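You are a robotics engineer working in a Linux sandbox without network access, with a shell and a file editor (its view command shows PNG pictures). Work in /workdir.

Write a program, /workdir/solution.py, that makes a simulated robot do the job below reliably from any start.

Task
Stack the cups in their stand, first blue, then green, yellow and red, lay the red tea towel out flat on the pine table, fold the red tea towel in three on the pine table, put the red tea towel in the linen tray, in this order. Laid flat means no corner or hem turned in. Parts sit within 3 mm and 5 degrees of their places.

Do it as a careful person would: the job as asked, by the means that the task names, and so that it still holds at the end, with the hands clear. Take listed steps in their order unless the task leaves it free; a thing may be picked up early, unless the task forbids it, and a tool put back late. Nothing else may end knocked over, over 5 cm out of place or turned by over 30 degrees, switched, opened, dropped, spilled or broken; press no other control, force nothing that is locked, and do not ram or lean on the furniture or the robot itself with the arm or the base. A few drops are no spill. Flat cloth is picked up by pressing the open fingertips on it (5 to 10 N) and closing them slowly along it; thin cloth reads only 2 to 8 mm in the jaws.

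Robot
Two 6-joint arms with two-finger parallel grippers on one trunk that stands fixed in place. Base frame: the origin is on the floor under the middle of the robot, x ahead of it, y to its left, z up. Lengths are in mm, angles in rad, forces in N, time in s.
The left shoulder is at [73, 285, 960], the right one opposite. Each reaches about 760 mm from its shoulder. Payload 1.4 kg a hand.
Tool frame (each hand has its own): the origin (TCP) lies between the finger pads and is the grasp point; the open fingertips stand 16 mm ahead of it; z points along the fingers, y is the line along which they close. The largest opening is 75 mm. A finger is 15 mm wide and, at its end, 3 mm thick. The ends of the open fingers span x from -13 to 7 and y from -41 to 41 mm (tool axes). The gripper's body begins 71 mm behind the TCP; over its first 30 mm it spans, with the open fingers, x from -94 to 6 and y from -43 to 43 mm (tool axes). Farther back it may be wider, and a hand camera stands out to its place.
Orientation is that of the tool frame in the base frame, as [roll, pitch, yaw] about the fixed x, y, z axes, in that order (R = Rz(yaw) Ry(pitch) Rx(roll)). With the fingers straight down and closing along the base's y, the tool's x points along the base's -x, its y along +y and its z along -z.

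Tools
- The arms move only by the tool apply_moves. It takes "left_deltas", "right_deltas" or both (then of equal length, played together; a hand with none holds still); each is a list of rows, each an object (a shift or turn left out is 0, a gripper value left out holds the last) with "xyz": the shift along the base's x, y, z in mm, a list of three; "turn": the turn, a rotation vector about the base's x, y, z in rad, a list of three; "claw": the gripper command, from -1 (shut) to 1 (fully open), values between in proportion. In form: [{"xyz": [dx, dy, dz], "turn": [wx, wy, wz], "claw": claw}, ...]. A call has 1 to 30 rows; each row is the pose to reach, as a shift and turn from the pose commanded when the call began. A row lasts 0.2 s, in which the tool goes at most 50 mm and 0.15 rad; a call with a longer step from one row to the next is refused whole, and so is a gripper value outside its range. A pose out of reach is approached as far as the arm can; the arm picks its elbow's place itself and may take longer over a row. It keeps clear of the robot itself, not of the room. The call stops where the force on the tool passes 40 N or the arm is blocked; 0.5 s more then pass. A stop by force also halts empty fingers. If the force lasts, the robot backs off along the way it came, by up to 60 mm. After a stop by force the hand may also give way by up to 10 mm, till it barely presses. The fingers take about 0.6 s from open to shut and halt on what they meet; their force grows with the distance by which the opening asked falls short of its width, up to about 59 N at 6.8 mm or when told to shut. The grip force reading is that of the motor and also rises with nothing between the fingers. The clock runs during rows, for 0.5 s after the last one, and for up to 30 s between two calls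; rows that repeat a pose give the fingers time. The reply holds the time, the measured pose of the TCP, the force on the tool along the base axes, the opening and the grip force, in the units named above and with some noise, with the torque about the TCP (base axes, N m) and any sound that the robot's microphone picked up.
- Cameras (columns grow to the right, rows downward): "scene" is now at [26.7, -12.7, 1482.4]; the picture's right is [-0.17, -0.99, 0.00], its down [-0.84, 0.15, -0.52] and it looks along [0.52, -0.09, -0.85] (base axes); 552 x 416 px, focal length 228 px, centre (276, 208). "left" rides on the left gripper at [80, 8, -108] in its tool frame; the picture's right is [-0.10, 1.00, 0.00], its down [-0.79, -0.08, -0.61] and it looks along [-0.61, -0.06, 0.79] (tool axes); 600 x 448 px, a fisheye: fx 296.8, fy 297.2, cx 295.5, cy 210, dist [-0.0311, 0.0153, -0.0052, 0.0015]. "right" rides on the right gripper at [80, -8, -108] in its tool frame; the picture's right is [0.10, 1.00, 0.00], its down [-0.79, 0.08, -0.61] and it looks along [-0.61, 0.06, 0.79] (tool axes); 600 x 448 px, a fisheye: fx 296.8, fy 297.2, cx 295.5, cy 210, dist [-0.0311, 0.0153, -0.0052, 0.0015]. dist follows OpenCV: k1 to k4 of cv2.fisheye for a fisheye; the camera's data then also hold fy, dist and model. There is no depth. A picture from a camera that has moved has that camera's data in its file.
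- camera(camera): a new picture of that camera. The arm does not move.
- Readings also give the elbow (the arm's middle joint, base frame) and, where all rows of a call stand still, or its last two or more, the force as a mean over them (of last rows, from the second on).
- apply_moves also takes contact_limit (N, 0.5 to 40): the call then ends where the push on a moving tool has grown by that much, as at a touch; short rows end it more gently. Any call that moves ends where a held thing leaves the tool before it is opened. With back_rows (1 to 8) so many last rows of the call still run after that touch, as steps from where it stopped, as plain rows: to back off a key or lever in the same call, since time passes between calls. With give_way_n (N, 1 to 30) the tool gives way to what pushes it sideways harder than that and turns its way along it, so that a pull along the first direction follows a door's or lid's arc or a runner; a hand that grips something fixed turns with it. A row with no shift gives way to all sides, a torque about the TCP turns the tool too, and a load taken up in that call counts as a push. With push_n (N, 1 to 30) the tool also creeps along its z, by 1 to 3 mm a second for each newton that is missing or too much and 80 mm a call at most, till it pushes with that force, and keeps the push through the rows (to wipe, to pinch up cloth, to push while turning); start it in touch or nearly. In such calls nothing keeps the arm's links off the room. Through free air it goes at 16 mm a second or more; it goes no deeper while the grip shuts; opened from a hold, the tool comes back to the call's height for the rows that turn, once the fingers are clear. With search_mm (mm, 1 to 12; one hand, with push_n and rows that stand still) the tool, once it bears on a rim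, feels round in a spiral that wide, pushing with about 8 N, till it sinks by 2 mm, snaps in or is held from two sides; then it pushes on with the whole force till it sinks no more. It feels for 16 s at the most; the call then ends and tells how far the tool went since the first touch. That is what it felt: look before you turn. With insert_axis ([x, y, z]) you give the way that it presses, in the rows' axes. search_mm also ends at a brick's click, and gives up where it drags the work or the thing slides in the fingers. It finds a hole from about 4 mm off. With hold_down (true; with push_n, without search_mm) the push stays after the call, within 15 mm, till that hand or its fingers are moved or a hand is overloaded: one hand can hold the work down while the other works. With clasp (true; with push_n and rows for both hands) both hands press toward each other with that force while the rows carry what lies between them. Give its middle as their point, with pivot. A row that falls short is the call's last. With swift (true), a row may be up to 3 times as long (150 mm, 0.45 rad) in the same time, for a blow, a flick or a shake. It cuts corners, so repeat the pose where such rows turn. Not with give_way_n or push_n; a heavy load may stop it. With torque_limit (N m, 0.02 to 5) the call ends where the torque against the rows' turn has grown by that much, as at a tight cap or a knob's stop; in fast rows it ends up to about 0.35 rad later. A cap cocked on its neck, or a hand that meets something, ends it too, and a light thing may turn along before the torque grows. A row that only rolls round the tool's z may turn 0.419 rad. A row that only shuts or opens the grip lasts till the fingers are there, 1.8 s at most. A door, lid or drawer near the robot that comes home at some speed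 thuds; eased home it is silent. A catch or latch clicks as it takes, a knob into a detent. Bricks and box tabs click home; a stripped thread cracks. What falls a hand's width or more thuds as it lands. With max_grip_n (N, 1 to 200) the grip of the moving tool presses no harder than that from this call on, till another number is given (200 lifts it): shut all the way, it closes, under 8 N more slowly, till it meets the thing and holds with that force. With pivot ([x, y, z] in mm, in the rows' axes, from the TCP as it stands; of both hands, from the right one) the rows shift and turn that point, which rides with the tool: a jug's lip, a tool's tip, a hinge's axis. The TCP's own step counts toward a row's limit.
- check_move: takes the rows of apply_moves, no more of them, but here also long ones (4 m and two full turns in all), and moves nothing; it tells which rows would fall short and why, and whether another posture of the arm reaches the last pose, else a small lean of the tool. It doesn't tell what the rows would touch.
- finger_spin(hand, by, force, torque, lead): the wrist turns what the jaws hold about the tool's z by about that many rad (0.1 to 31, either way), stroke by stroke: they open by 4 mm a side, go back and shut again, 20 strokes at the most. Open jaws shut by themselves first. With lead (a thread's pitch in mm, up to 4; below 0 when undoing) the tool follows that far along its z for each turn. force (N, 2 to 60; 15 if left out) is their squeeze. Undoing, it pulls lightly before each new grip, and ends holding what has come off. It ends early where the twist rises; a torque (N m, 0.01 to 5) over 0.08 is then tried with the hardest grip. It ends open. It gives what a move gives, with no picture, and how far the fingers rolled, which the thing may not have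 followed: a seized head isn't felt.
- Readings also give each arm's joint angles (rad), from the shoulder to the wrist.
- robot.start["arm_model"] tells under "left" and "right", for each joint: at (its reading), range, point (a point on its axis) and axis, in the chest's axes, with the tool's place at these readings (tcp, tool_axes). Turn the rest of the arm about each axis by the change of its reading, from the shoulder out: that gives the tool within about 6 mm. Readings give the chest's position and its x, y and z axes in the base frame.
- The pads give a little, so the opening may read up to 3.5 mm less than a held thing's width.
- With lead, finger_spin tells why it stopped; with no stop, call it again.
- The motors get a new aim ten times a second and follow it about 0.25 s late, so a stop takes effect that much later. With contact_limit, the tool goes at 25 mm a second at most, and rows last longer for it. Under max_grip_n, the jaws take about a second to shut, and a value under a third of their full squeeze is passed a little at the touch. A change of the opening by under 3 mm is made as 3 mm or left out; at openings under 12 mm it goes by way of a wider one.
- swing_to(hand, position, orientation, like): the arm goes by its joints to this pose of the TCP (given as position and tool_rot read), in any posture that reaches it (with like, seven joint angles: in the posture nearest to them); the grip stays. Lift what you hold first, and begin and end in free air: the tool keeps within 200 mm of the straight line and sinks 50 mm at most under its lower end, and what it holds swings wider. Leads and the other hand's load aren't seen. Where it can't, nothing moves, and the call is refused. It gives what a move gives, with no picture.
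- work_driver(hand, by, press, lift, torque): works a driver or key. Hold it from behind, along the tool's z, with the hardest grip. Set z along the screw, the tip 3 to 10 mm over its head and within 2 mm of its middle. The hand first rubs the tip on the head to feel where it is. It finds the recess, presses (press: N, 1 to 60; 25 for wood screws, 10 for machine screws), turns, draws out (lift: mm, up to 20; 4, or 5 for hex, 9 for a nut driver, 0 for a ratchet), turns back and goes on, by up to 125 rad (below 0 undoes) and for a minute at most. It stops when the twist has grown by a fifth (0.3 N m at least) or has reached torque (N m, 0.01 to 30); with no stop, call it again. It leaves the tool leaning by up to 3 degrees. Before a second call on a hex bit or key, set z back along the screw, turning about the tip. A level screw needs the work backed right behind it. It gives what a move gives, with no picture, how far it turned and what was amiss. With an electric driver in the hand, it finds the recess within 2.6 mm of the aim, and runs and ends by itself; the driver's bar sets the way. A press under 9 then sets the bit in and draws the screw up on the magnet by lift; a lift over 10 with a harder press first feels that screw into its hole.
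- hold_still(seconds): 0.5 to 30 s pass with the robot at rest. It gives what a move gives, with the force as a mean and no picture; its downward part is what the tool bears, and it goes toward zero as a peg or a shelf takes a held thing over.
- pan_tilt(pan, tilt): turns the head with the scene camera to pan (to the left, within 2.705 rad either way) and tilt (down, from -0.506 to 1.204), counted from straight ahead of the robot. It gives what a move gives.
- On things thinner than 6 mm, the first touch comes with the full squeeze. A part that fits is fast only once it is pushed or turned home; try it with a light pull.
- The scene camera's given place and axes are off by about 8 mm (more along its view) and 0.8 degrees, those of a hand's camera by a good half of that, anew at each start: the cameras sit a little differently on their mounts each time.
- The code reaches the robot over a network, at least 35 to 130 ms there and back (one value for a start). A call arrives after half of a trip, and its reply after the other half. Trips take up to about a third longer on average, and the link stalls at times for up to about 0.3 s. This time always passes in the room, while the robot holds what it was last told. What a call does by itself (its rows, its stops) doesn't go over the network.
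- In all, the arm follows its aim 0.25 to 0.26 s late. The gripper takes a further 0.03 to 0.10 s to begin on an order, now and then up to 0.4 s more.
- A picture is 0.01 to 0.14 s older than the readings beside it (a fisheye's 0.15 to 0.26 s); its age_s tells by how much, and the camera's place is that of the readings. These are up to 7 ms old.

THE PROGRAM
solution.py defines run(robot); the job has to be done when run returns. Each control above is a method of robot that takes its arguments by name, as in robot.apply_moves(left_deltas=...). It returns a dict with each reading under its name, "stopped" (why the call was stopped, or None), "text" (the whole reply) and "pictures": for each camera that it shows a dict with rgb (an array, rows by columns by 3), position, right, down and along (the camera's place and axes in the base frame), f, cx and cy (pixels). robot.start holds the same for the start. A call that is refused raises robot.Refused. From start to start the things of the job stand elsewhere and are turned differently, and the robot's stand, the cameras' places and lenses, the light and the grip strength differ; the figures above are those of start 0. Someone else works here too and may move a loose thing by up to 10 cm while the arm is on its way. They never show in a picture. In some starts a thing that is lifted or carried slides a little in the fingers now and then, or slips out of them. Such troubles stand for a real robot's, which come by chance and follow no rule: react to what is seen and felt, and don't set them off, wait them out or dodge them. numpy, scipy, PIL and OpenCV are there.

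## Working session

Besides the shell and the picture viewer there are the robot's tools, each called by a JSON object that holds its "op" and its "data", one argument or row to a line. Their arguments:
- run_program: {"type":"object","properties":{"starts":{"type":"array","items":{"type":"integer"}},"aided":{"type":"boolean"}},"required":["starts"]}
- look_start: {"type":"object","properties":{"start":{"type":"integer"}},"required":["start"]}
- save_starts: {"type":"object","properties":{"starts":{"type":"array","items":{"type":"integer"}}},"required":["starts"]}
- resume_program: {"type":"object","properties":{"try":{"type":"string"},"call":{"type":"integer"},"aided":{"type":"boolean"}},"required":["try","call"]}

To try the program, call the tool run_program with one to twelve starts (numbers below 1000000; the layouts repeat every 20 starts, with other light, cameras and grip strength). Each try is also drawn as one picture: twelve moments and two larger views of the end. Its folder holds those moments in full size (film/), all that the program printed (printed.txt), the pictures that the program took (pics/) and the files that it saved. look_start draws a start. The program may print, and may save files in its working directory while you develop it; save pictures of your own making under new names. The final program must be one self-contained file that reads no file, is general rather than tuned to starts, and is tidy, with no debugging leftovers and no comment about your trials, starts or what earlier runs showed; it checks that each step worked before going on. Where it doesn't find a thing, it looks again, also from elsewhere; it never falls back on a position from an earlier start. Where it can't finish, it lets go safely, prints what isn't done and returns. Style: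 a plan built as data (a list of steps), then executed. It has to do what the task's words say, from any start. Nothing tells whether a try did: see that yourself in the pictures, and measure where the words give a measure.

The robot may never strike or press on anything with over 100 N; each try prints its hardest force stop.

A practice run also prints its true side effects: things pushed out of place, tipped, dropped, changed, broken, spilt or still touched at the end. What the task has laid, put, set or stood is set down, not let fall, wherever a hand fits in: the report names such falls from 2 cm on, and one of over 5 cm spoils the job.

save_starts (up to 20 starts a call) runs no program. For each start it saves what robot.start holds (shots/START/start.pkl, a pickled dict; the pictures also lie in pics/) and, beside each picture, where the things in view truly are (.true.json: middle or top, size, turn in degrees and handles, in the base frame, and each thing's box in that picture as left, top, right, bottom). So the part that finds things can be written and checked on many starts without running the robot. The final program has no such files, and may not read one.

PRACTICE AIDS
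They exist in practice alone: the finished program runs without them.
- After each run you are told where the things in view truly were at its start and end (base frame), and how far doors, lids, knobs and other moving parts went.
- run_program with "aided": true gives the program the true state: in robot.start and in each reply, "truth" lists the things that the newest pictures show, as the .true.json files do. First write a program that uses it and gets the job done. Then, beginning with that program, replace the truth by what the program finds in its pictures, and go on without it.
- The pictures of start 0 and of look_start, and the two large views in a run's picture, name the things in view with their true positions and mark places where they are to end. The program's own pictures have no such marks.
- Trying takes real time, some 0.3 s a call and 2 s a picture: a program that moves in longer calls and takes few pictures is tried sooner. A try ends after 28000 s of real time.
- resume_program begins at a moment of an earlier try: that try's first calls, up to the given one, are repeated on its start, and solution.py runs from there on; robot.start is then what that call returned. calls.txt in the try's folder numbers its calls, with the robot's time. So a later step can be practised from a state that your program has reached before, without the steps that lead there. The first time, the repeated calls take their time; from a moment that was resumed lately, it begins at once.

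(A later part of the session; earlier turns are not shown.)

```bash
cd /workdir; cat src/f_motion.py src/g_worker.py; cat src/a_geometry.py
```

```text
# ---------------------------------------------------------------- motion

ROW_SHIFT, ROW_TURN, CALL_ROWS = 48.0, 0.145, 30


def reading(reply, hand):
    return (np.array(reply[hand + "_position"], float),
            Rotation.from_euler("xyz", reply[hand + "_tool_rot"]).as_matrix())


class Arm:
    """One arm's state. Joint angles are as read; poses are in the world."""

    def __init__(self, hand, reply, calibration):
        self.hand, self.calibration = hand, calibration
        self.aim = reading(reply, hand)
        self.lag = {1: JOINT_FRICTION.copy(), -1: -JOINT_FRICTION}
        self.claw = 1.0
        self.yaw = inverse(hand, *self.aim)[0]
        self.read(reply)
        self.goal = self.q

    def drag(self, motor, play):
        """The arm follows the shoulder's upright joint only once the play in it is used up."""
        self.yaw = np.clip(self.yaw, motor - play, motor + play)

    def read(self, reply):
        self.reading = reading(reply, self.hand)
        self.q = inverse(self.hand, *self.reading)
        self.drag(self.q[0], SHOULDER_PLAY)
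        self.q[0] = self.yaw
        self.opening = float(reply[self.hand + "_opening"])
        self.force = np.array(reply[self.hand + "_contact_force"], float)

    def pose_at(self, q):
        return self.calibration.pose(self.hand, q)

    @property
    def pose(self):
        return self.pose_at(self.q)

    def solve(self, pose):
        return self.calibration.readings(self.hand, pose)

    def reaches(self, pose, margin=0.03):
        return joint_margin(self.solve(pose)) > margin

    def line(self, poses, step):
        """Joint angles along straight lines through the poses, from where the arm was last sent."""
        track, last = [], self.pose_at(self.goal)
        for pose in poses:
            count = max(length(pose[0] - last[0]) / step, length(turn_of(pose[1] @ last[1].T)) * 250 / step)
            track += [self.solve(between(last, pose, t)) for t in np.linspace(0, 1, int(count) + 2)[1:]]
            last = pose
        return track

    def aims(self, track):
        """Joint aims that make the joints follow the track in spite of their friction."""
        aims, at, way = [], self.q.copy(), np.zeros(6)
        lead = inverse(self.hand, *self.aim) - self.q
        for q in track:
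            moves = np.abs(q - at) > 0.0006
            way = np.where(moves, np.sign(q - at), way)
            at = np.where(moves, q, at)
            lead = np.where(way > 0, self.lag[1], np.where(way < 0, self.lag[-1], lead))
            aims.append(np.clip(at + lead, JOINT_LOW - [0, 0, 0.1, 0, 0, 0] + 0.004, JOINT_HIGH - 0.004))
        return aims, way

    def learn(self, way):
        """Updates each joint's lag from where it came to rest."""
        lag = inverse(self.hand, *self.aim) - self.q
        for sign in (1, -1):
            change = np.where(way == sign, np.clip(lag - self.lag[sign], -0.015, 0.015), 0)
            self.lag[sign] = np.clip(self.lag[sign] + change, -0.06, 0.06)
            self.lag[-sign] = self.lag[-sign] + 0.5 * change
        middle = (self.lag[1] + self.lag[-1]) / 2
        half = np.clip((self.lag[1] - self.lag[-1]) / 2, 0.4 * JOINT_FRICTION, 2.2 * JOINT_FRICTION)
        self.lag = {1: middle + half, -1: middle - half}


class Rig:
    """The robot: moves in world poses and takes calibrated pictures."""

    def __init__(self, robot):
        self.robot = robot
        self.calibration = Calibration()
        self.arms = {hand: Arm(hand, robot.start, self.calibration) for hand in HANDS}
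        self.stopped = None

    def read(self, reply):
        for arm in self.arms.values():
            arm.read(reply)
        self.stopped = reply["stopped"]

    def look(self, name):
        picture = self.robot.camera(camera=name)["pictures"][name]
        return self.calibration.finish(View(name, picture, self.arms.get(name)))

    def send(self, aims, claws=None, **options):
        """Plays lists of joint aims, one list for each hand that moves. False if it was cut short."""
        count = max(map(len, aims.values()))
        poses = {h: [self.arms[h].aim] + [forward(h, a[min(i, len(a) - 1)]) for i in range(count)]
                 for h, a in aims.items()}
        rows = []
        for i in range(count):
            parts = max(max(length(p[i + 1][0] - p[i][0]) / ROW_SHIFT,
                            length(turn_of(p[i + 1][1] @ p[i][1].T)) / ROW_TURN) for p in poses.values())
            for share in np.linspace(0, 1, int(parts) + 2)[1:]:
                rows.append({h: (between(p[i], p[i + 1], share),
                                 claws[h][min(i, len(claws[h]) - 1)] if claws and h in claws else None)
                             for h, p in poses.items()})
        for first in range(0, len(rows), CALL_ROWS):
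            if not self.call(rows[first:first + CALL_ROWS], options):
                return False
        return True

    def call(self, rows, options):
        deltas = {}
        for hand in rows[0]:
            for row in rows:
                self.arms[hand].drag(inverse(hand, *row[hand][0])[0], JOINT_FRICTION[0])
            position, axes = self.arms[hand].aim
            deltas[hand + "_deltas"] = [
                {"xyz": (pose[0] - position).tolist(), "turn": turn_of(pose[1] @ axes.T).tolist(),
                 **({} if claw is None else {"claw": float(claw)})} for pose, claw in (row[hand] for row in rows)]
        self.read(self.robot.apply_moves(**deltas, **options))
        short = False
        for hand, (pose, claw) in rows[-1].items():
            arm = self.arms[hand]
            arm.aim, arm.claw = pose, arm.claw if claw is None else claw
            short = short or np.abs(inverse(hand, *pose) - arm.q).max() > 0.2
        if self.stopped or short:
            for hand in rows[0]:
                self.resume(self.arms[hand])
        return not (self.stopped or short)

    def resume(self, arm):
        """After a stop the robot's own aim is unknown: a swing to where the arm is sets it anew."""
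        position, axes = arm.reading
        arm.aim, arm.goal = (position, axes), arm.q
        stopped = self.stopped
        try:
            self.read(self.robot.swing_to(hand=arm.hand, position=position.tolist(),
                                          orientation=Rotation.from_matrix(axes).as_euler("xyz").tolist()))
        except self.robot.Refused:
            pass
        self.stopped = stopped

    def follow(self, tracks, claws=None, free=True):
        """Moves along joint tracks; free tells that nothing but friction holds the hands back."""
        planned = {hand: self.arms[hand].aims(track + track[-1:]) for hand, track in tracks.items()}
        for hand, track in tracks.items():
            self.arms[hand].goal = track[-1]
        done = self.send({hand: aims for hand, (aims, _) in planned.items()}, claws)
        if done and free:
            for hand, (_, way) in planned.items():
                self.arms[hand].learn(way)
        return done

    def move(self, hand, *poses, step=28.0, claw=None, free=True):
        """Straight lines through the poses, step mm a row."""
        return self.follow({hand: self.arms[hand].line(poses, step)}, None if claw is None else {hand: [claw]}, free)

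    def settle(self, hand, tolerance=1.2, tries=3):
        """Corrects what friction left between the arm and its goal."""
        arm = self.arms[hand]
        for _ in range(tries):
            (position, axes), (goal, goal_axes) = arm.pose, arm.pose_at(arm.goal)
            if length(position - goal) < tolerance and length(turn_of(axes @ goal_axes.T)) < 0.008 * tolerance:
                return
            self.follow({hand: [arm.goal]})


# ---------------------------------------------------------------- looking round and getting about

SURVEY = (((300, -330, 1000), 0, 15), ((340, -290, 875), 0, 25), ((330, -300, 1120), 0, 40), ((470, -300, 990), 0, 48),
          ((390, -260, 975), 55, 20), ((370, -380, 975), -50, 15), ((300, -170, 975), 20, 0), ((255, -290, 975), 0, 0))
OUTLOOKS = ((0, 0, 0), (10, 60, 35), (-30, -50, 60))
PARK = ((250, -450, 980), -35, 12)
LIMB = 42.0 * np.array([[0, 0, -1], [0.8, 0, -0.6], [-0.8, 0, -0.6], [0, 0.8, -0.6], [0, -0.8, -0.6]])


def sided(hand, position, yaw, lean):
    """A pose given for the right hand, in degrees, or its mirror image for the left."""
    side = 1 if hand == "right" else -1
    return np.array(position, float) * [1, side, 1], tool(side * deg(yaw), deg(lean))


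def shifted(pose, shift):
    return pose[0] + shift, pose[1]


def within_limits(q):
    return np.clip(q, JOINT_LOW + 0.04, JOINT_HIGH - 0.04)


def joint_line(hand, start, end):
    way = length(forward(hand, end)[0] - forward(hand, start)[0])
    return list(np.linspace(start, end, int(max(np.abs(end - start).max() / 0.11, way / 36)) + 2)[1:])


class Worker:
    """Keeps track of the room and takes the hands through it."""

    def __init__(self, robot):
        self.rig = Rig(robot)
        self.arms = self.rig.arms
        self.room = None

    def tour(self, poses, outlook):
        """Pictures of both hands' cameras from poses that lie above everything on the table,
        moved by the outlook, and last one of the scene camera with the hands parked."""
        views = []
        for pose in [(np.add(position, outlook), yaw, lean) for position, yaw, lean in poses] + [PARK]:
            goals = {hand: within_limits(arm.solve(sided(hand, *pose))) for hand, arm in self.arms.items()}
            self.rig.follow({hand: joint_line(hand, self.arms[hand].goal, q) for hand, q in goals.items()})
            views += [self.rig.look(hand) for hand in HANDS]
        return views + [self.rig.look("scene")]

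    def calibrate(self):
        """Finds the table, corrects arms and cameras against it, and takes stock of what is on it."""
        self.rig.read(self.rig.robot.pan_tilt(pan=0.0, tilt=1.02))
        for outlook in OUTLOOKS:
            views = self.tour(SURVEY, outlook)
            table = best_rectangle(views[-1], views[-1].features(), np.array([510.0, 0.0]), (420, 720), TABLE_HALF,
                                   TABLE_Z, deg(np.arange(-8, 8.1, 1)))
            agree = self.rig.calibration.solve(views, table)
            trace("AGREE", *agree.values())
            if min(agree.values()) > 0.2:
                break
        else:
            raise Failure("the cameras do not agree on the table")
        self.room = Room(table)
        if self.take_stock(views):
            self.search(OUTLOOKS[::-1])

    def take_stock(self, views):
        """Finds all things in the views of a tour; returns the names of those that are not seen."""
        room, table = self.room, self.room.table
        room.board = find_board(views[-1], table) or room.board
        tray = first(find_tray(view, table, 0.7 if view.fisheye else 0.4) for view in views[::-1])
        room.tray = tray or room.tray
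        cups = {colour: find_cup(colour, views, table) for colour in CUP_CHROMA if colour not in room.stacked}
        hidden = [cup.world(CUP_BODY) for cup in cups.values() if cup]
        stand = first(find_stand(views, table, hidden, list(CUP_CHROMA)[:len(room.stacked) + more]) for more in (0, 1))
        if stand:
            room.move_stand(stand)
            for colour in list(cups)[:1]:
                if shows_cup(views, colour, room.seat(0, seat_height(len(room.stacked))).position):
                    room.stacked[colour] = min(range(4), key=lambda gap: room.seat(gap, 0).axes[0, 0])
                    del cups[colour]
        room.cups = {colour: cup for colour, cup in cups.items() if cup}
        room.find_heap(views)
        for colour, cup in room.cups.items(): trace("found", colour, cup, cup.sure)
        trace("STOCK", room.stand, list(room.stacked))
        things = {"tray": tray, "stand": stand, **{colour + " cup": cup for colour, cup in cups.items()}}
        return [name for name, thing in things.items() if thing is None]

    def search(self, outlooks=OUTLOOKS):
        """Finds all things anew, looking from other places too where one of them is not seen."""
        for outlook in outlooks:
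            self.park()
            missing = self.take_stock(self.tour(SURVEY[3:], outlook))
            if not missing:
                return
        raise Failure("not to be seen: " + ", ".join(missing))

    def stand_moves(self, view):
        """None if the scene camera shows the stand in its place, else the spots where it may be now."""
        room = self.room
        spots = stand_spots([view], room.table, list(room.stacked))
        trace("standspots", np.array([spot - room.stand.position for spot in spots]))
        away = unit(level(room.stand.position - view.position))
        shifts = [level(spot - room.stand.position) for spot in spots]
        return None if any(length(shift - 0.45 * (shift @ away) * away) < 17 for shift in shifts) else spots

    def all_in_place(self):
        """Whether the scene camera shows the loose cups, the heap and the stand where they are thought to be."""
        room, view = self.room, self.rig.look("scene")
        room.board = find_board(view, room.table) or room.board
        heap = room.grid[room.heap > 0] + room.heap[room.heap > 0][:, None] / 2 * UP
        return (all([shows_cup([view], colour, upright(cup).position, 0.42) for colour, cup in room.cups.items()])
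                and view.look(cloth_mask(view), heap).sum() > 0.7 * len(heap) and self.stand_moves(view) is None)

    def follow_stock(self, view):
        """Follows, with the scene camera, the tray, the board and the pile of cups."""
        room = self.room
        room.tray = find_tray(view, room.table, 0.85) or room.tray
        room.board = find_board(view, room.table) or room.board
        spots = self.stand_moves(view)
        if room.stacked and spots:
            room.move_stand(replace(room.stand, position=spots[0]))

    def body_points(self, hand, q, points):
        """World points of the hand, of what it holds (points, in tool axes) and of the forearm."""
        elbow, wrist, centre = chain(hand, q)[0][2:5] + self.rig.calibration.shift[hand]
        arm = np.vstack([np.linspace(centre, wrist, 4), np.linspace(wrist, elbow, 10)])
        return np.vstack([carried(self.arms[hand].pose_at(q), points), (arm[:, None] + LIMB).reshape(-1, 3)])

    def fits(self, hand, pose, heights, points, gap=4.0, margin=0.07):
        """Whether the hand reaches a pose and has room there."""
        q = self.arms[hand].solve(pose)
        return joint_margin(q) > margin and self.room.clearance(heights, self.body_points(hand, q, points)) > gap

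    def route(self, hand, pose, without=(), load=None, wary=True):
        """Joint track that rises, crosses as low as is clear, and comes down on the pose."""
        arm = self.arms[hand]
        heights, points = self.room.heights(without, 16.0, wary), hand_points(75.0)
        points = points if load is None else np.vstack([points, load])
        ends = arm.pose_at(arm.goal), pose
        for top in np.arange(min(end[0][2] for end in ends), 1150, 12.0):
            lifts = [[within_limits(arm.solve((at_height(position, z), axes)))
                      for z in np.linspace(position[2], max(position[2], top), int(max(top - position[2], 0) / 24) + 2)]
                     for position, axes in ends]
            across = [lifts[0][-1]] + joint_line(hand, lifts[0][-1], lifts[1][-1])
            fine = np.linspace(across[0], across[-1], 3 * len(across))
            if all(self.room.clearance(heights, self.body_points(hand, q, points)) > 12 for q in fine):
                return lifts[0][1:] + across + lifts[1][::-1]
        raise Failure("no free way for the %s hand" % hand)

    def travel(self, hand, pose, claw=None, **options):
        if not self.rig.follow({hand: self.route(hand, pose, **options)}, None if claw is None else {hand: [claw]}):
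            raise Slip("the %s hand was stopped on its way" % hand)

    def park(self, hands=HANDS):
        """Takes the open hands out of the scene camera's view of the table."""
        for _ in range(3):
            away = [hand for hand in hands if length(self.arms[hand].pose[0] - sided(hand, *PARK)[0]) > 30]
            if away:
                self.rig.follow({hand: self.route(hand, sided(hand, *PARK)) for hand in away}, {hand: [1.0] for hand in away})

    def grip(self, hand, claw, force=200.0):
        """Works the fingers with the arm at rest; returns the opening."""
        self.rig.call([{hand: (self.arms[hand].aim, claw)}] * 3, {"max_grip_n": force})
        return self.arms[hand].opening
"""Stack four cups in their stand, then spread, fold and put away a tea towel.

Lengths are in mm and angles in rad. "World" poses are the robot's readings corrected by a
calibration that the program makes against the table at the start of the job.
"""
from contextlib import suppress
from dataclasses import dataclass, field, replace
from functools import lru_cache, partial, wraps
from itertools import combinations, product
from typing import Callable, NamedTuple

import cv2
import numpy as np
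from scipy import ndimage
from scipy.optimize import least_squares
from scipy.spatial.distance import cdist
from scipy.spatial.transform import Rotation

HANDS = ("left", "right")
UP = np.array([0.0, 0.0, 1.0])
deg = np.radians


class Failure(Exception):
    """A step could not be done."""


class Slip(Failure):
    """A thing was not where it was thought to be, or did not stay in the fingers; worth another try."""


# ---------------------------------------------------------------- geometry

def rot(vector):
    return cv2.Rodrigues(np.asarray(vector, float))[0]


def rot_z(angle):
    return rot([0.0, 0.0, angle])


def turn_of(matrix):
    return Rotation.from_matrix(matrix).as_rotvec()


def wrap(angle):
    return (angle + np.pi) % (2 * np.pi) - np.pi


def unit(vector):
    vector = np.asarray(vector, float)
    return vector / (np.linalg.norm(vector, axis=-1, keepdims=True) + 1e-12)


def length(vector):
    return np.linalg.norm(vector, axis=-1)


def level(vector):
    return np.asarray(vector, float) * [1, 1, 0]


def heading(angle):
    return np.array([np.cos(angle), np.sin(angle), 0.0])


def bearing(vector):
    return float(np.arctan2(vector[1], vector[0]))


def at_height(point, z):
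    return np.array([point[0], point[1], z], float)


def tool(yaw, lean=0.0):
    """Tool axes with the fingers down, swung by lean towards the heading yaw (camera behind)."""
    return rot_z(yaw) @ rot([0.0, -lean, 0.0]) @ np.diag([-1.0, 1.0, -1.0])


def between(a, b, share):
    """The pose that lies the given share of the way from pose a to pose b."""
    return a[0] + share * (b[0] - a[0]), rot(share * turn_of(b[1] @ a[1].T)) @ a[1]


# ---------------------------------------------------------------- arm kinematics

SHOULDER = {"left": np.array([60.0, 300.0, 960.0]), "right": np.array([60.0, -300.0, 960.0])}
SHOULDER_OUT, UPPER_ARM, FOREARM, FOREARM_BEND = 20.0, 264.0, 252.2, 0.2402
WRIST, HAND_ALONG, HAND_ACROSS = 73.9, 166.4, 44.0
JOINT_LOW = np.array([-2.58, -1.536, 0.42, -1.536, -1.536, -2.059])
JOINT_HIGH = np.array([2.58, 2.059, 3.054, 1.536, 1.536, 2.059])
JOINT_FRICTION = np.array([0.0067, 0.012, 0.012, 0.010, 0.007, 0.006])
SHOULDER_PLAY = 0.0027


def chain(hand, q):
    """Points on the six joint axes, those axes, and the tool's position and axes."""
    out, side = heading(q[0]), heading(q[0] + np.pi / 2)

    def link(angle):
        return np.sin(angle) * out + np.cos(angle) * UP

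    pitch = q[1] + q[2] + q[3]
    shoulder = SHOULDER[hand] + SHOULDER_OUT * out
    elbow = shoulder + UPPER_ARM * link(q[1])
    wrist = elbow + FOREARM * link(q[1] + q[2] - FOREARM_BEND)
    centre = wrist + WRIST * link(pitch)
    level = link(pitch + np.pi / 2)
    z = np.cos(q[4]) * link(pitch) + np.sin(q[4]) * side
    across = np.cos(q[4]) * side - np.sin(q[4]) * link(pitch)
    x = np.cos(q[5]) * level + np.sin(q[5]) * across
    y = np.cos(q[5]) * across - np.sin(q[5]) * level
    points = np.array([SHOULDER[hand], shoulder, elbow, wrist, centre, centre])
    axes = np.array([UP, side, side, side, -level, z])
    return points, axes, centre + HAND_ALONG * z + HAND_ACROSS * x, np.array([x, y, z]).T


def forward(hand, q):
    return chain(hand, q)[2:]


def jacobian(hand, q):
    points, axes, position, _ = chain(hand, q)
    return np.vstack([np.cross(axes, position - points).T, axes.T])


def inverse(hand, position, axes):
    """Joint angles for a tool pose; past the arm's reach the elbow angle runs out of range."""
    centre = position - HAND_ALONG * axes[:, 2] - HAND_ACROSS * axes[:, 0] - SHOULDER[hand]
    yaw = bearing(centre)
    x, _, z = (rot_z(-yaw) @ axes).T
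    pitch = np.arctan2(z[0], z[2]) % (2 * np.pi)
    out = np.hypot(centre[0], centre[1]) - SHOULDER_OUT - WRIST * np.sin(pitch)
    up = centre[2] - WRIST * np.cos(pitch)
    cosine = (out ** 2 + up ** 2 - UPPER_ARM ** 2 - FOREARM ** 2) / (2 * UPPER_ARM * FOREARM)
    bend = np.arccos(np.clip(cosine, -1, 1))
    lift = np.arctan2(out, up) - np.arctan2(FOREARM * np.sin(bend), UPPER_ARM + FOREARM * np.cos(bend))
    level = np.array([np.cos(pitch), 0.0, -np.sin(pitch)])
    swing = np.arcsin(np.clip(z[1], -1, 1))
    across = np.array([-z[1] * np.sin(pitch), np.cos(swing), -z[1] * np.cos(pitch)])
    elbow = bend + FOREARM_BEND
    return np.array([yaw, lift, elbow - max(cosine - 1, 0), pitch - lift - elbow, swing,
                     np.arctan2(x @ across, x @ level)])


def joint_margin(q):
    return float(min((q - JOINT_LOW).min(), (JOINT_HIGH - q).min()))
```

```bash
cd /workdir; for r in runs/031_* runs/032_*; do echo $r $(grep -E "DIAGONAL|DO " $r/trace.txt | awk '{ if ($3=="DIAGONAL") printf "%d ", $4; else printf "%s ", $4}'); done; cat dev/sumt.py; cat dev/fake2.py | head -70
```

```text
runs/031_start100 491 toward away
runs/031_start102 467 toward toward
runs/031_start103 365 342 364 343
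runs/031_start104 490 toward away toward away toward away 375 409 toward toward
runs/031_start105 417 415 toward away
runs/031_start106 491 436 toward away
runs/031_start111 401 toward toward 351 465 toward away toward away
runs/031_start113 468 485 toward away toward away toward away 437 toward
runs/031_start116 484 toward away
runs/031_start119 433 toward away toward away
runs/032_start121 hem hem 440 hem 462 hem hem hem 403 408 hem
runs/032_start127 hem 381 443 442 hem 355 386 378 409 439 away toward away
runs/032_start128 hem 465 hem 467 hem 490 hem hem 469 hem 434 hem 416 437
runs/032_start129 hem 465 443 440 hem 469 hem 433 away
runs/032_start130 hem 493 487 hem 342 458 339 463 hem 336 380 434
runs/032_start131 hem 486 hem 336 412 378 350 463 hem 345 412 hem
runs/032_start132 hem 495 hem 354 460 hem 459 341 495 hem 341 489
runs/032_start134 hem 467 490 hem 359 415 hem 395 375 363 hem
runs/032_start135 hem 492 hem 489 hem 362 430 hem 461 376 387 378
runs/032_start137 hem 415 397 464 390 412 hem 496 away toward away toward away hem
runs/032_start138 hem hem 440 hem 432 459 442 hem hem hem hem
runs/032_start139 hem 389 433 461 433 hem 365 410 away hem 492 391
import sys,glob,re
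for d in sorted(glob.glob('/workdir/runs/%s_*'%sys.argv[1])):
    out=[]
    try: L=open(d+'/trace.txt').read().splitlines()
    except: continue
    for l in L:
        p=l.split()
        if len(p)<3: continue
        if p[2]=='SURVEY':
            m=re.search(r'TRUE (\S+)',l); out.append('[%s:%s]'%(p[0],m.group(1)[-3:] if m else p[3]))
        elif p[2]=='PINCH': out.append(p[3][0].upper()+('%.0f'%float(p[-1]) if float(p[-1])>0.8 else 'x'))
        elif p[2]=='HANG': out.append('H%.0f'%float(p[3]))
        elif p[2]=='end': out.append('e%.0f'%float(l.split(']')[2].split()[0]))
        elif p[2]=='DIAGONAL': out.append('D%.0f'%float(p[3]))
        elif p[2] in('SLIP','FAIL'): out.append('<%s %s>'%(p[0],' '.join(p[3:])[:40]))
        elif p[2]=='[stopped]' and 'force' in l: out.append('!F%s'%p[0])
        elif p[2]=='DO': out.append('{%s}'%p[3])
    print(d.split('start')[-1],' '.join(out))
# fake2.py dx dy [standX standY (from the table's centre)] : towel chain on perfect arms with made-up outlines
import sys; sys.path.insert(0,'/workdir/dev')
from fake import *
import cv2,time
dx,dy=float(sys.argv[1]),float(sys.argv[2])
def poly(pts,area):
    o=S.Outline.__new__(S.Outline); o.grid=area.grid(2.0); m=np.zeros(o.grid.shape[:2],np.uint8)
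    idx=(area.local(np.c_[pts,np.zeros(len(pts))])+area.half)/2; cv2.fillPoly(m,[np.round(idx[:,::-1]).astype(np.int32)],1)
    o.mask=m>0; o.size=m.sum()*4/135000; o.points=o.grid[o.mask]; o.border=o.trace_border(); return o
R=lambda a,b,c,d:[(a,c),(b,c),(b,d),(a,d)]
def seq(L):
    n=L.near; f=max(190,470-n); c=min(205,425-n)
    return [R(150,290,-60,100),[(160,30),(260,70),(380,-40),(260,-60)],[(80,-100),(200,-30),(300,150),(200,120)],[(c,-125),(c+178,116),(c+107,312),(c-165,325)],R(20,590-n,-150,150),R(12,462,-150,150),R(12,462,-150,150),R(f-150,f,-150,150),R(f-150,f,-150,150),R(62,362,290-L.middle+L.room.table.centre[1],440-L.middle+L.room.table.centre[1])]
cur=[None,0]
def outline(L,view,area):
    cur[0]=np.array(seq(L)[cur[1]],float)+[L.near,L.middle]; cur[1]+=1
    return poly(cur[0],area)
S.Launderer.outline=outline; S.Launderer.sharpen=lambda *a:True; S.Worker.follow_stock=lambda *a:None
_st=S.Pincher.stretch
S.Pincher.stretch=lambda s,most:_st(s,470 if most>400 else 205)
old=S.Launderer.__init__
def init(L,w):
    old(L,w); r=w.room; d=np.array([dx,dy]); r.table.centre+=d; r.tray.centre+=d; r.board.centre+=d; r.stand.position[:2]+=d
    if len(sys.argv)>3: r.stand.position[:2]=r.table.centre+[float(sys.argv[3]),float(sys.argv[4])]
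    r.cups={c:S.Cup(r.stand.position+[0,0,6+39*k],S.rot_z(np.pi+0.3)) for k,c in enumerate(S.CUP_CHROMA)}
S.Launderer.__init__=init
t=time.time(); S.run(Fake('013_start12',27,lambda s:[[0,0,0]]*4)); print('cpu',time.time()-t)
print(''.join(l[:130].rstrip()+'\n' for l in open('trace.txt') if any(k in l for k in ("TROUBLE","DONE","Error",'SLIP','FAIL','PINCH'))),open('trace.txt').read().splitlines()[-1][:20])
```

```bash
cd /workdir; grep -n "class Slab" -A48 src/c_calibration.py; cat src/e_room.py | head -112
```

```text
10:class Slab:
11-    """A rectangle lying level: the table, the draining board or the tray."""
12-    centre: np.ndarray
13-    yaw: float
14-    half: np.ndarray
15-    top: float
16-
17-    def local(self, points):
18-        return ((np.asarray(points, float) - at_height(self.centre, 0)) @ rot_z(self.yaw))[..., :2]
19-
20-    def world(self, points, z=None):
21-        points = np.asarray(points, float)
22-        flat = np.concatenate([points, np.zeros(points.shape[:-1] + (1,))], -1)
23-        return flat @ rot_z(self.yaw).T + at_height(self.centre, self.top if z is None else z)
24-
25-    def outside(self, points):
26-        """Signed level distance of points from the rim; negative within it."""
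27-        over = np.abs(self.local(points)) - self.half
28-        return length(np.maximum(over, 0)) + np.minimum(over.max(-1), 0)
29-
30-    def rim(self, step, trim=10.0):
31-        """Local points along the four sides, and the outward direction at each."""
32-        points, outward = [], []
33-        for axis in (0, 1):
34-            along = np.arange(trim - self.half[1 - axis], self.half[1 - axis] - trim, step)
35-            for sign in (1, -1):
36-                normal = np.eye(2)[axis] * sign
37-                points.append(normal * self.half + along[:, None] * np.eye(2)[1 - axis])
38-                outward.append(np.tile(normal, (len(along), 1)))
39-        return np.vstack(points), np.vstack(outward)
40-
41-    def grid(self, step, inset=0.0):
42-        spans = [np.arange(inset - h, h - inset + 0.01, step) for h in self.half]
43-        return self.world(np.stack(np.meshgrid(*spans, indexing="ij"), -1))
44-
45-
46-def best_rectangle(view, image, centre, span, half, z, yaws, step=4.0):
47-    """The rectangle of the given size whose rim shows the strongest steps in the image."""
48-    size = np.round(np.asarray(half) / step).astype(int)
49-    best = (-np.inf, None)
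50-    for yaw in yaws:
51-        area = Slab(centre, yaw, np.asarray(span, float), z)
52-        grid = area.grid(step)
53-        plan = view.look(image, grid)
54-        seen = ndimage.minimum_filter(view.look(view.clear, grid), 3)
55-        score = 0
56-        for axis in (0, 1):
57-            steps = np.minimum(length(np.gradient(plan, axis=axis)), 0.1) * seen
58-            lines = ndimage.uniform_filter1d(steps, 2 * size[1 - axis], 1 - axis, mode="constant")


# ---------------------------------------------------------------- free space

CELL, HEAP_TOP = 4.0, 84.0
MOUNT_FRONT, MOUNT_TOP, ROOM_LEFT = 140.0, 925.0, 660.0
CUP_HULL = np.vstack([rings(((12, 0), (22, 0), (27, 7), (27, 46), (14, 46)), 36), HANDLE_LINE + [2.5, 0, 2.5]])


@lru_cache(maxsize=None)
def hand_points(opening):
    """Points all over the hand, in tool axes."""
    points = np.vstack([lattice(part, 10.0) for part in gripper_parts(opening)])
    return points[np.unique(np.round(points / 5), axis=0, return_index=True)[1]]


def carried(pose, points):
    return pose[0] + points @ pose[1].T


def cloth_mask(view):
    """1 where the picture shows red things, the towel's pale stripes included."""
    red = cv2.morphologyEx((redness(view) > 0.2).astype(np.float32), cv2.MORPH_OPEN, np.ones((2, 2), np.uint8))
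    size = 15 if view.fisheye else 7
    return cv2.morphologyEx(red, cv2.MORPH_CLOSE, cv2.getStructuringElement(cv2.MORPH_ELLIPSE, (size, size)))


class Room:
    """Where the things on the table are, and the space that they leave for the hands.

    cups holds the loose cups; stacked tells, for those in the stand, the gap that the handle is in."""

    def __init__(self, table):
        self.table, self.board, self.tray, self.stand = table, None, None, None
        self.cups, self.stacked = {}, {}
        self.grid = Slab(np.array([450.0, 0.0]), 0.0, np.array([500.0, 850.0]), TABLE_Z).grid(CELL)
        self.heap = np.zeros(self.grid.shape[:2])

    def seat(self, gap, height):
        """A cup on the stand's axis with its handle in the given gap between the wires."""
        return Body(at_height(self.stand.position, TABLE_Z + height), rot_z(self.stand.yaw + gap * np.pi / 2))

    def pile(self):
        return {colour: self.seat(gap, seat_height(storey)) for storey, (colour, gap) in enumerate(self.stacked.items())}

    def all_cups(self):
        return {**self.cups, **self.pile()}

    def move_stand(self, stand):
        """Takes over a new place of the stand, unless it only repeats what closer looks have shown."""
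        old = self.stand or stand
        turn = wrap(4 * (stand.yaw - old.yaw)) / 4
        moved = length(level(stand.position - old.position)) > 7 or abs(turn) > deg(10)
        self.stand = Body(stand.position, rot_z(old.yaw + turn)) if moved else old

    def cells(self, points):
        index = np.round((points[..., :2] - self.grid[0, 0, :2]) / CELL).astype(int)
        return tuple(np.moveaxis(np.clip(index, 0, np.array(self.heap.shape) - 1), -1, 0))

    def floor(self, points):
        """Height of the table, the board or the tray's floor under points."""
        on_board, in_tray = (slab is not None and slab.outside(points) < 0 for slab in (self.board, self.tray))
        return np.where(on_board, BOARD_TOP, np.where(in_tray, TRAY_FLOOR, TABLE_Z))

    def heights(self, without=(), margin=8.0, wary=False):
        """Map of how high things stand, each widened by the margin; with wary, wherever the stand
        may have been moved to counts as taken."""
        heights = np.where(self.table.outside(self.grid) < 0, self.floor(self.grid), 0.0)
        heights[self.table.local(self.grid)[..., 0] > TABLE_HALF[0] + 10] = 2000
        heights[self.grid[..., 1] > ROOM_LEFT] = 2000
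        heights[(self.grid[..., 0] < MOUNT_FRONT) & (np.abs(self.grid[..., 1]) < 400)] = MOUNT_TOP
        if self.tray and "tray" not in without:
            outside = self.tray.outside(self.grid)
            heights[outside < 6] = np.where(outside > -14, TRAY_TOP, TRAY_FLOOR)[outside < 6]
        if "towel" not in without:
            heights = np.maximum(heights, np.where(self.heap > 0, TABLE_Z + self.heap, 0))
        solids = [cup.world(CUP_HULL) for colour, cup in self.cups.items() if colour not in without]
        if self.stand and "stand" not in without:
            solids += [cup.world(CUP_HULL) for cup in self.pile().values()]
            near = length(level(self.grid - self.stand.position)) < (STAND_RADIUS + 100 if wary else STAND_RADIUS - 2)
            heights[near] = np.maximum(heights[near], TABLE_Z + max(STAND_HEIGHT, seat_height(len(self.stacked)) + 7))
        for points in solids:
            np.maximum.at(heights, self.cells(points), points[:, 2])
        reach = int(round(margin / CELL))
        return cv2.dilate(heights, cv2.getStructuringElement(cv2.MORPH_ELLIPSE, (2 * reach + 1,) * 2))

    def clearance(self, heights, points):
        """How far the points stay above everything."""
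        return float((points[..., 2] - heights[self.cells(points)]).min())

    def find_heap(self, views):
        """Carves the towel's heap out of the views, as a map of heights."""
        layers, on_table = np.arange(4.0, HEAP_TOP, 8.0), self.table.outside(self.grid) < 30
        red, seen = np.zeros((2, len(layers), on_table.sum()))
        for view in views:
            clear, cloth = clear_of(view, [cup.world(CUP_HULL) for cup in self.all_cups().values()]), cloth_mask(view)
            for index, height in enumerate(layers):
                pixels = view.project(self.grid[on_table] + height * UP)
                shown = sample(clear, pixels) > 0.99
                red[index] += shown * sample(cloth, pixels)
                seen[index] += shown
        self.heap[:] = 0
        self.heap[on_table] = (((red > 0.8 * seen) & (seen >= 2)) * (layers[:, None] + 4)).max(0)
        self.heap *= largest(ndimage.binary_opening(self.heap > 0, iterations=2))


def largest(mask):
    """The largest connected part of a mask, its holes filled."""
    labels, count = ndimage.label(mask)
    if not count:
        return mask > 0
    return ndimage.binary_fill_holes(labels == 1 + np.bincount(labels.ravel())[1:].argmax())
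```

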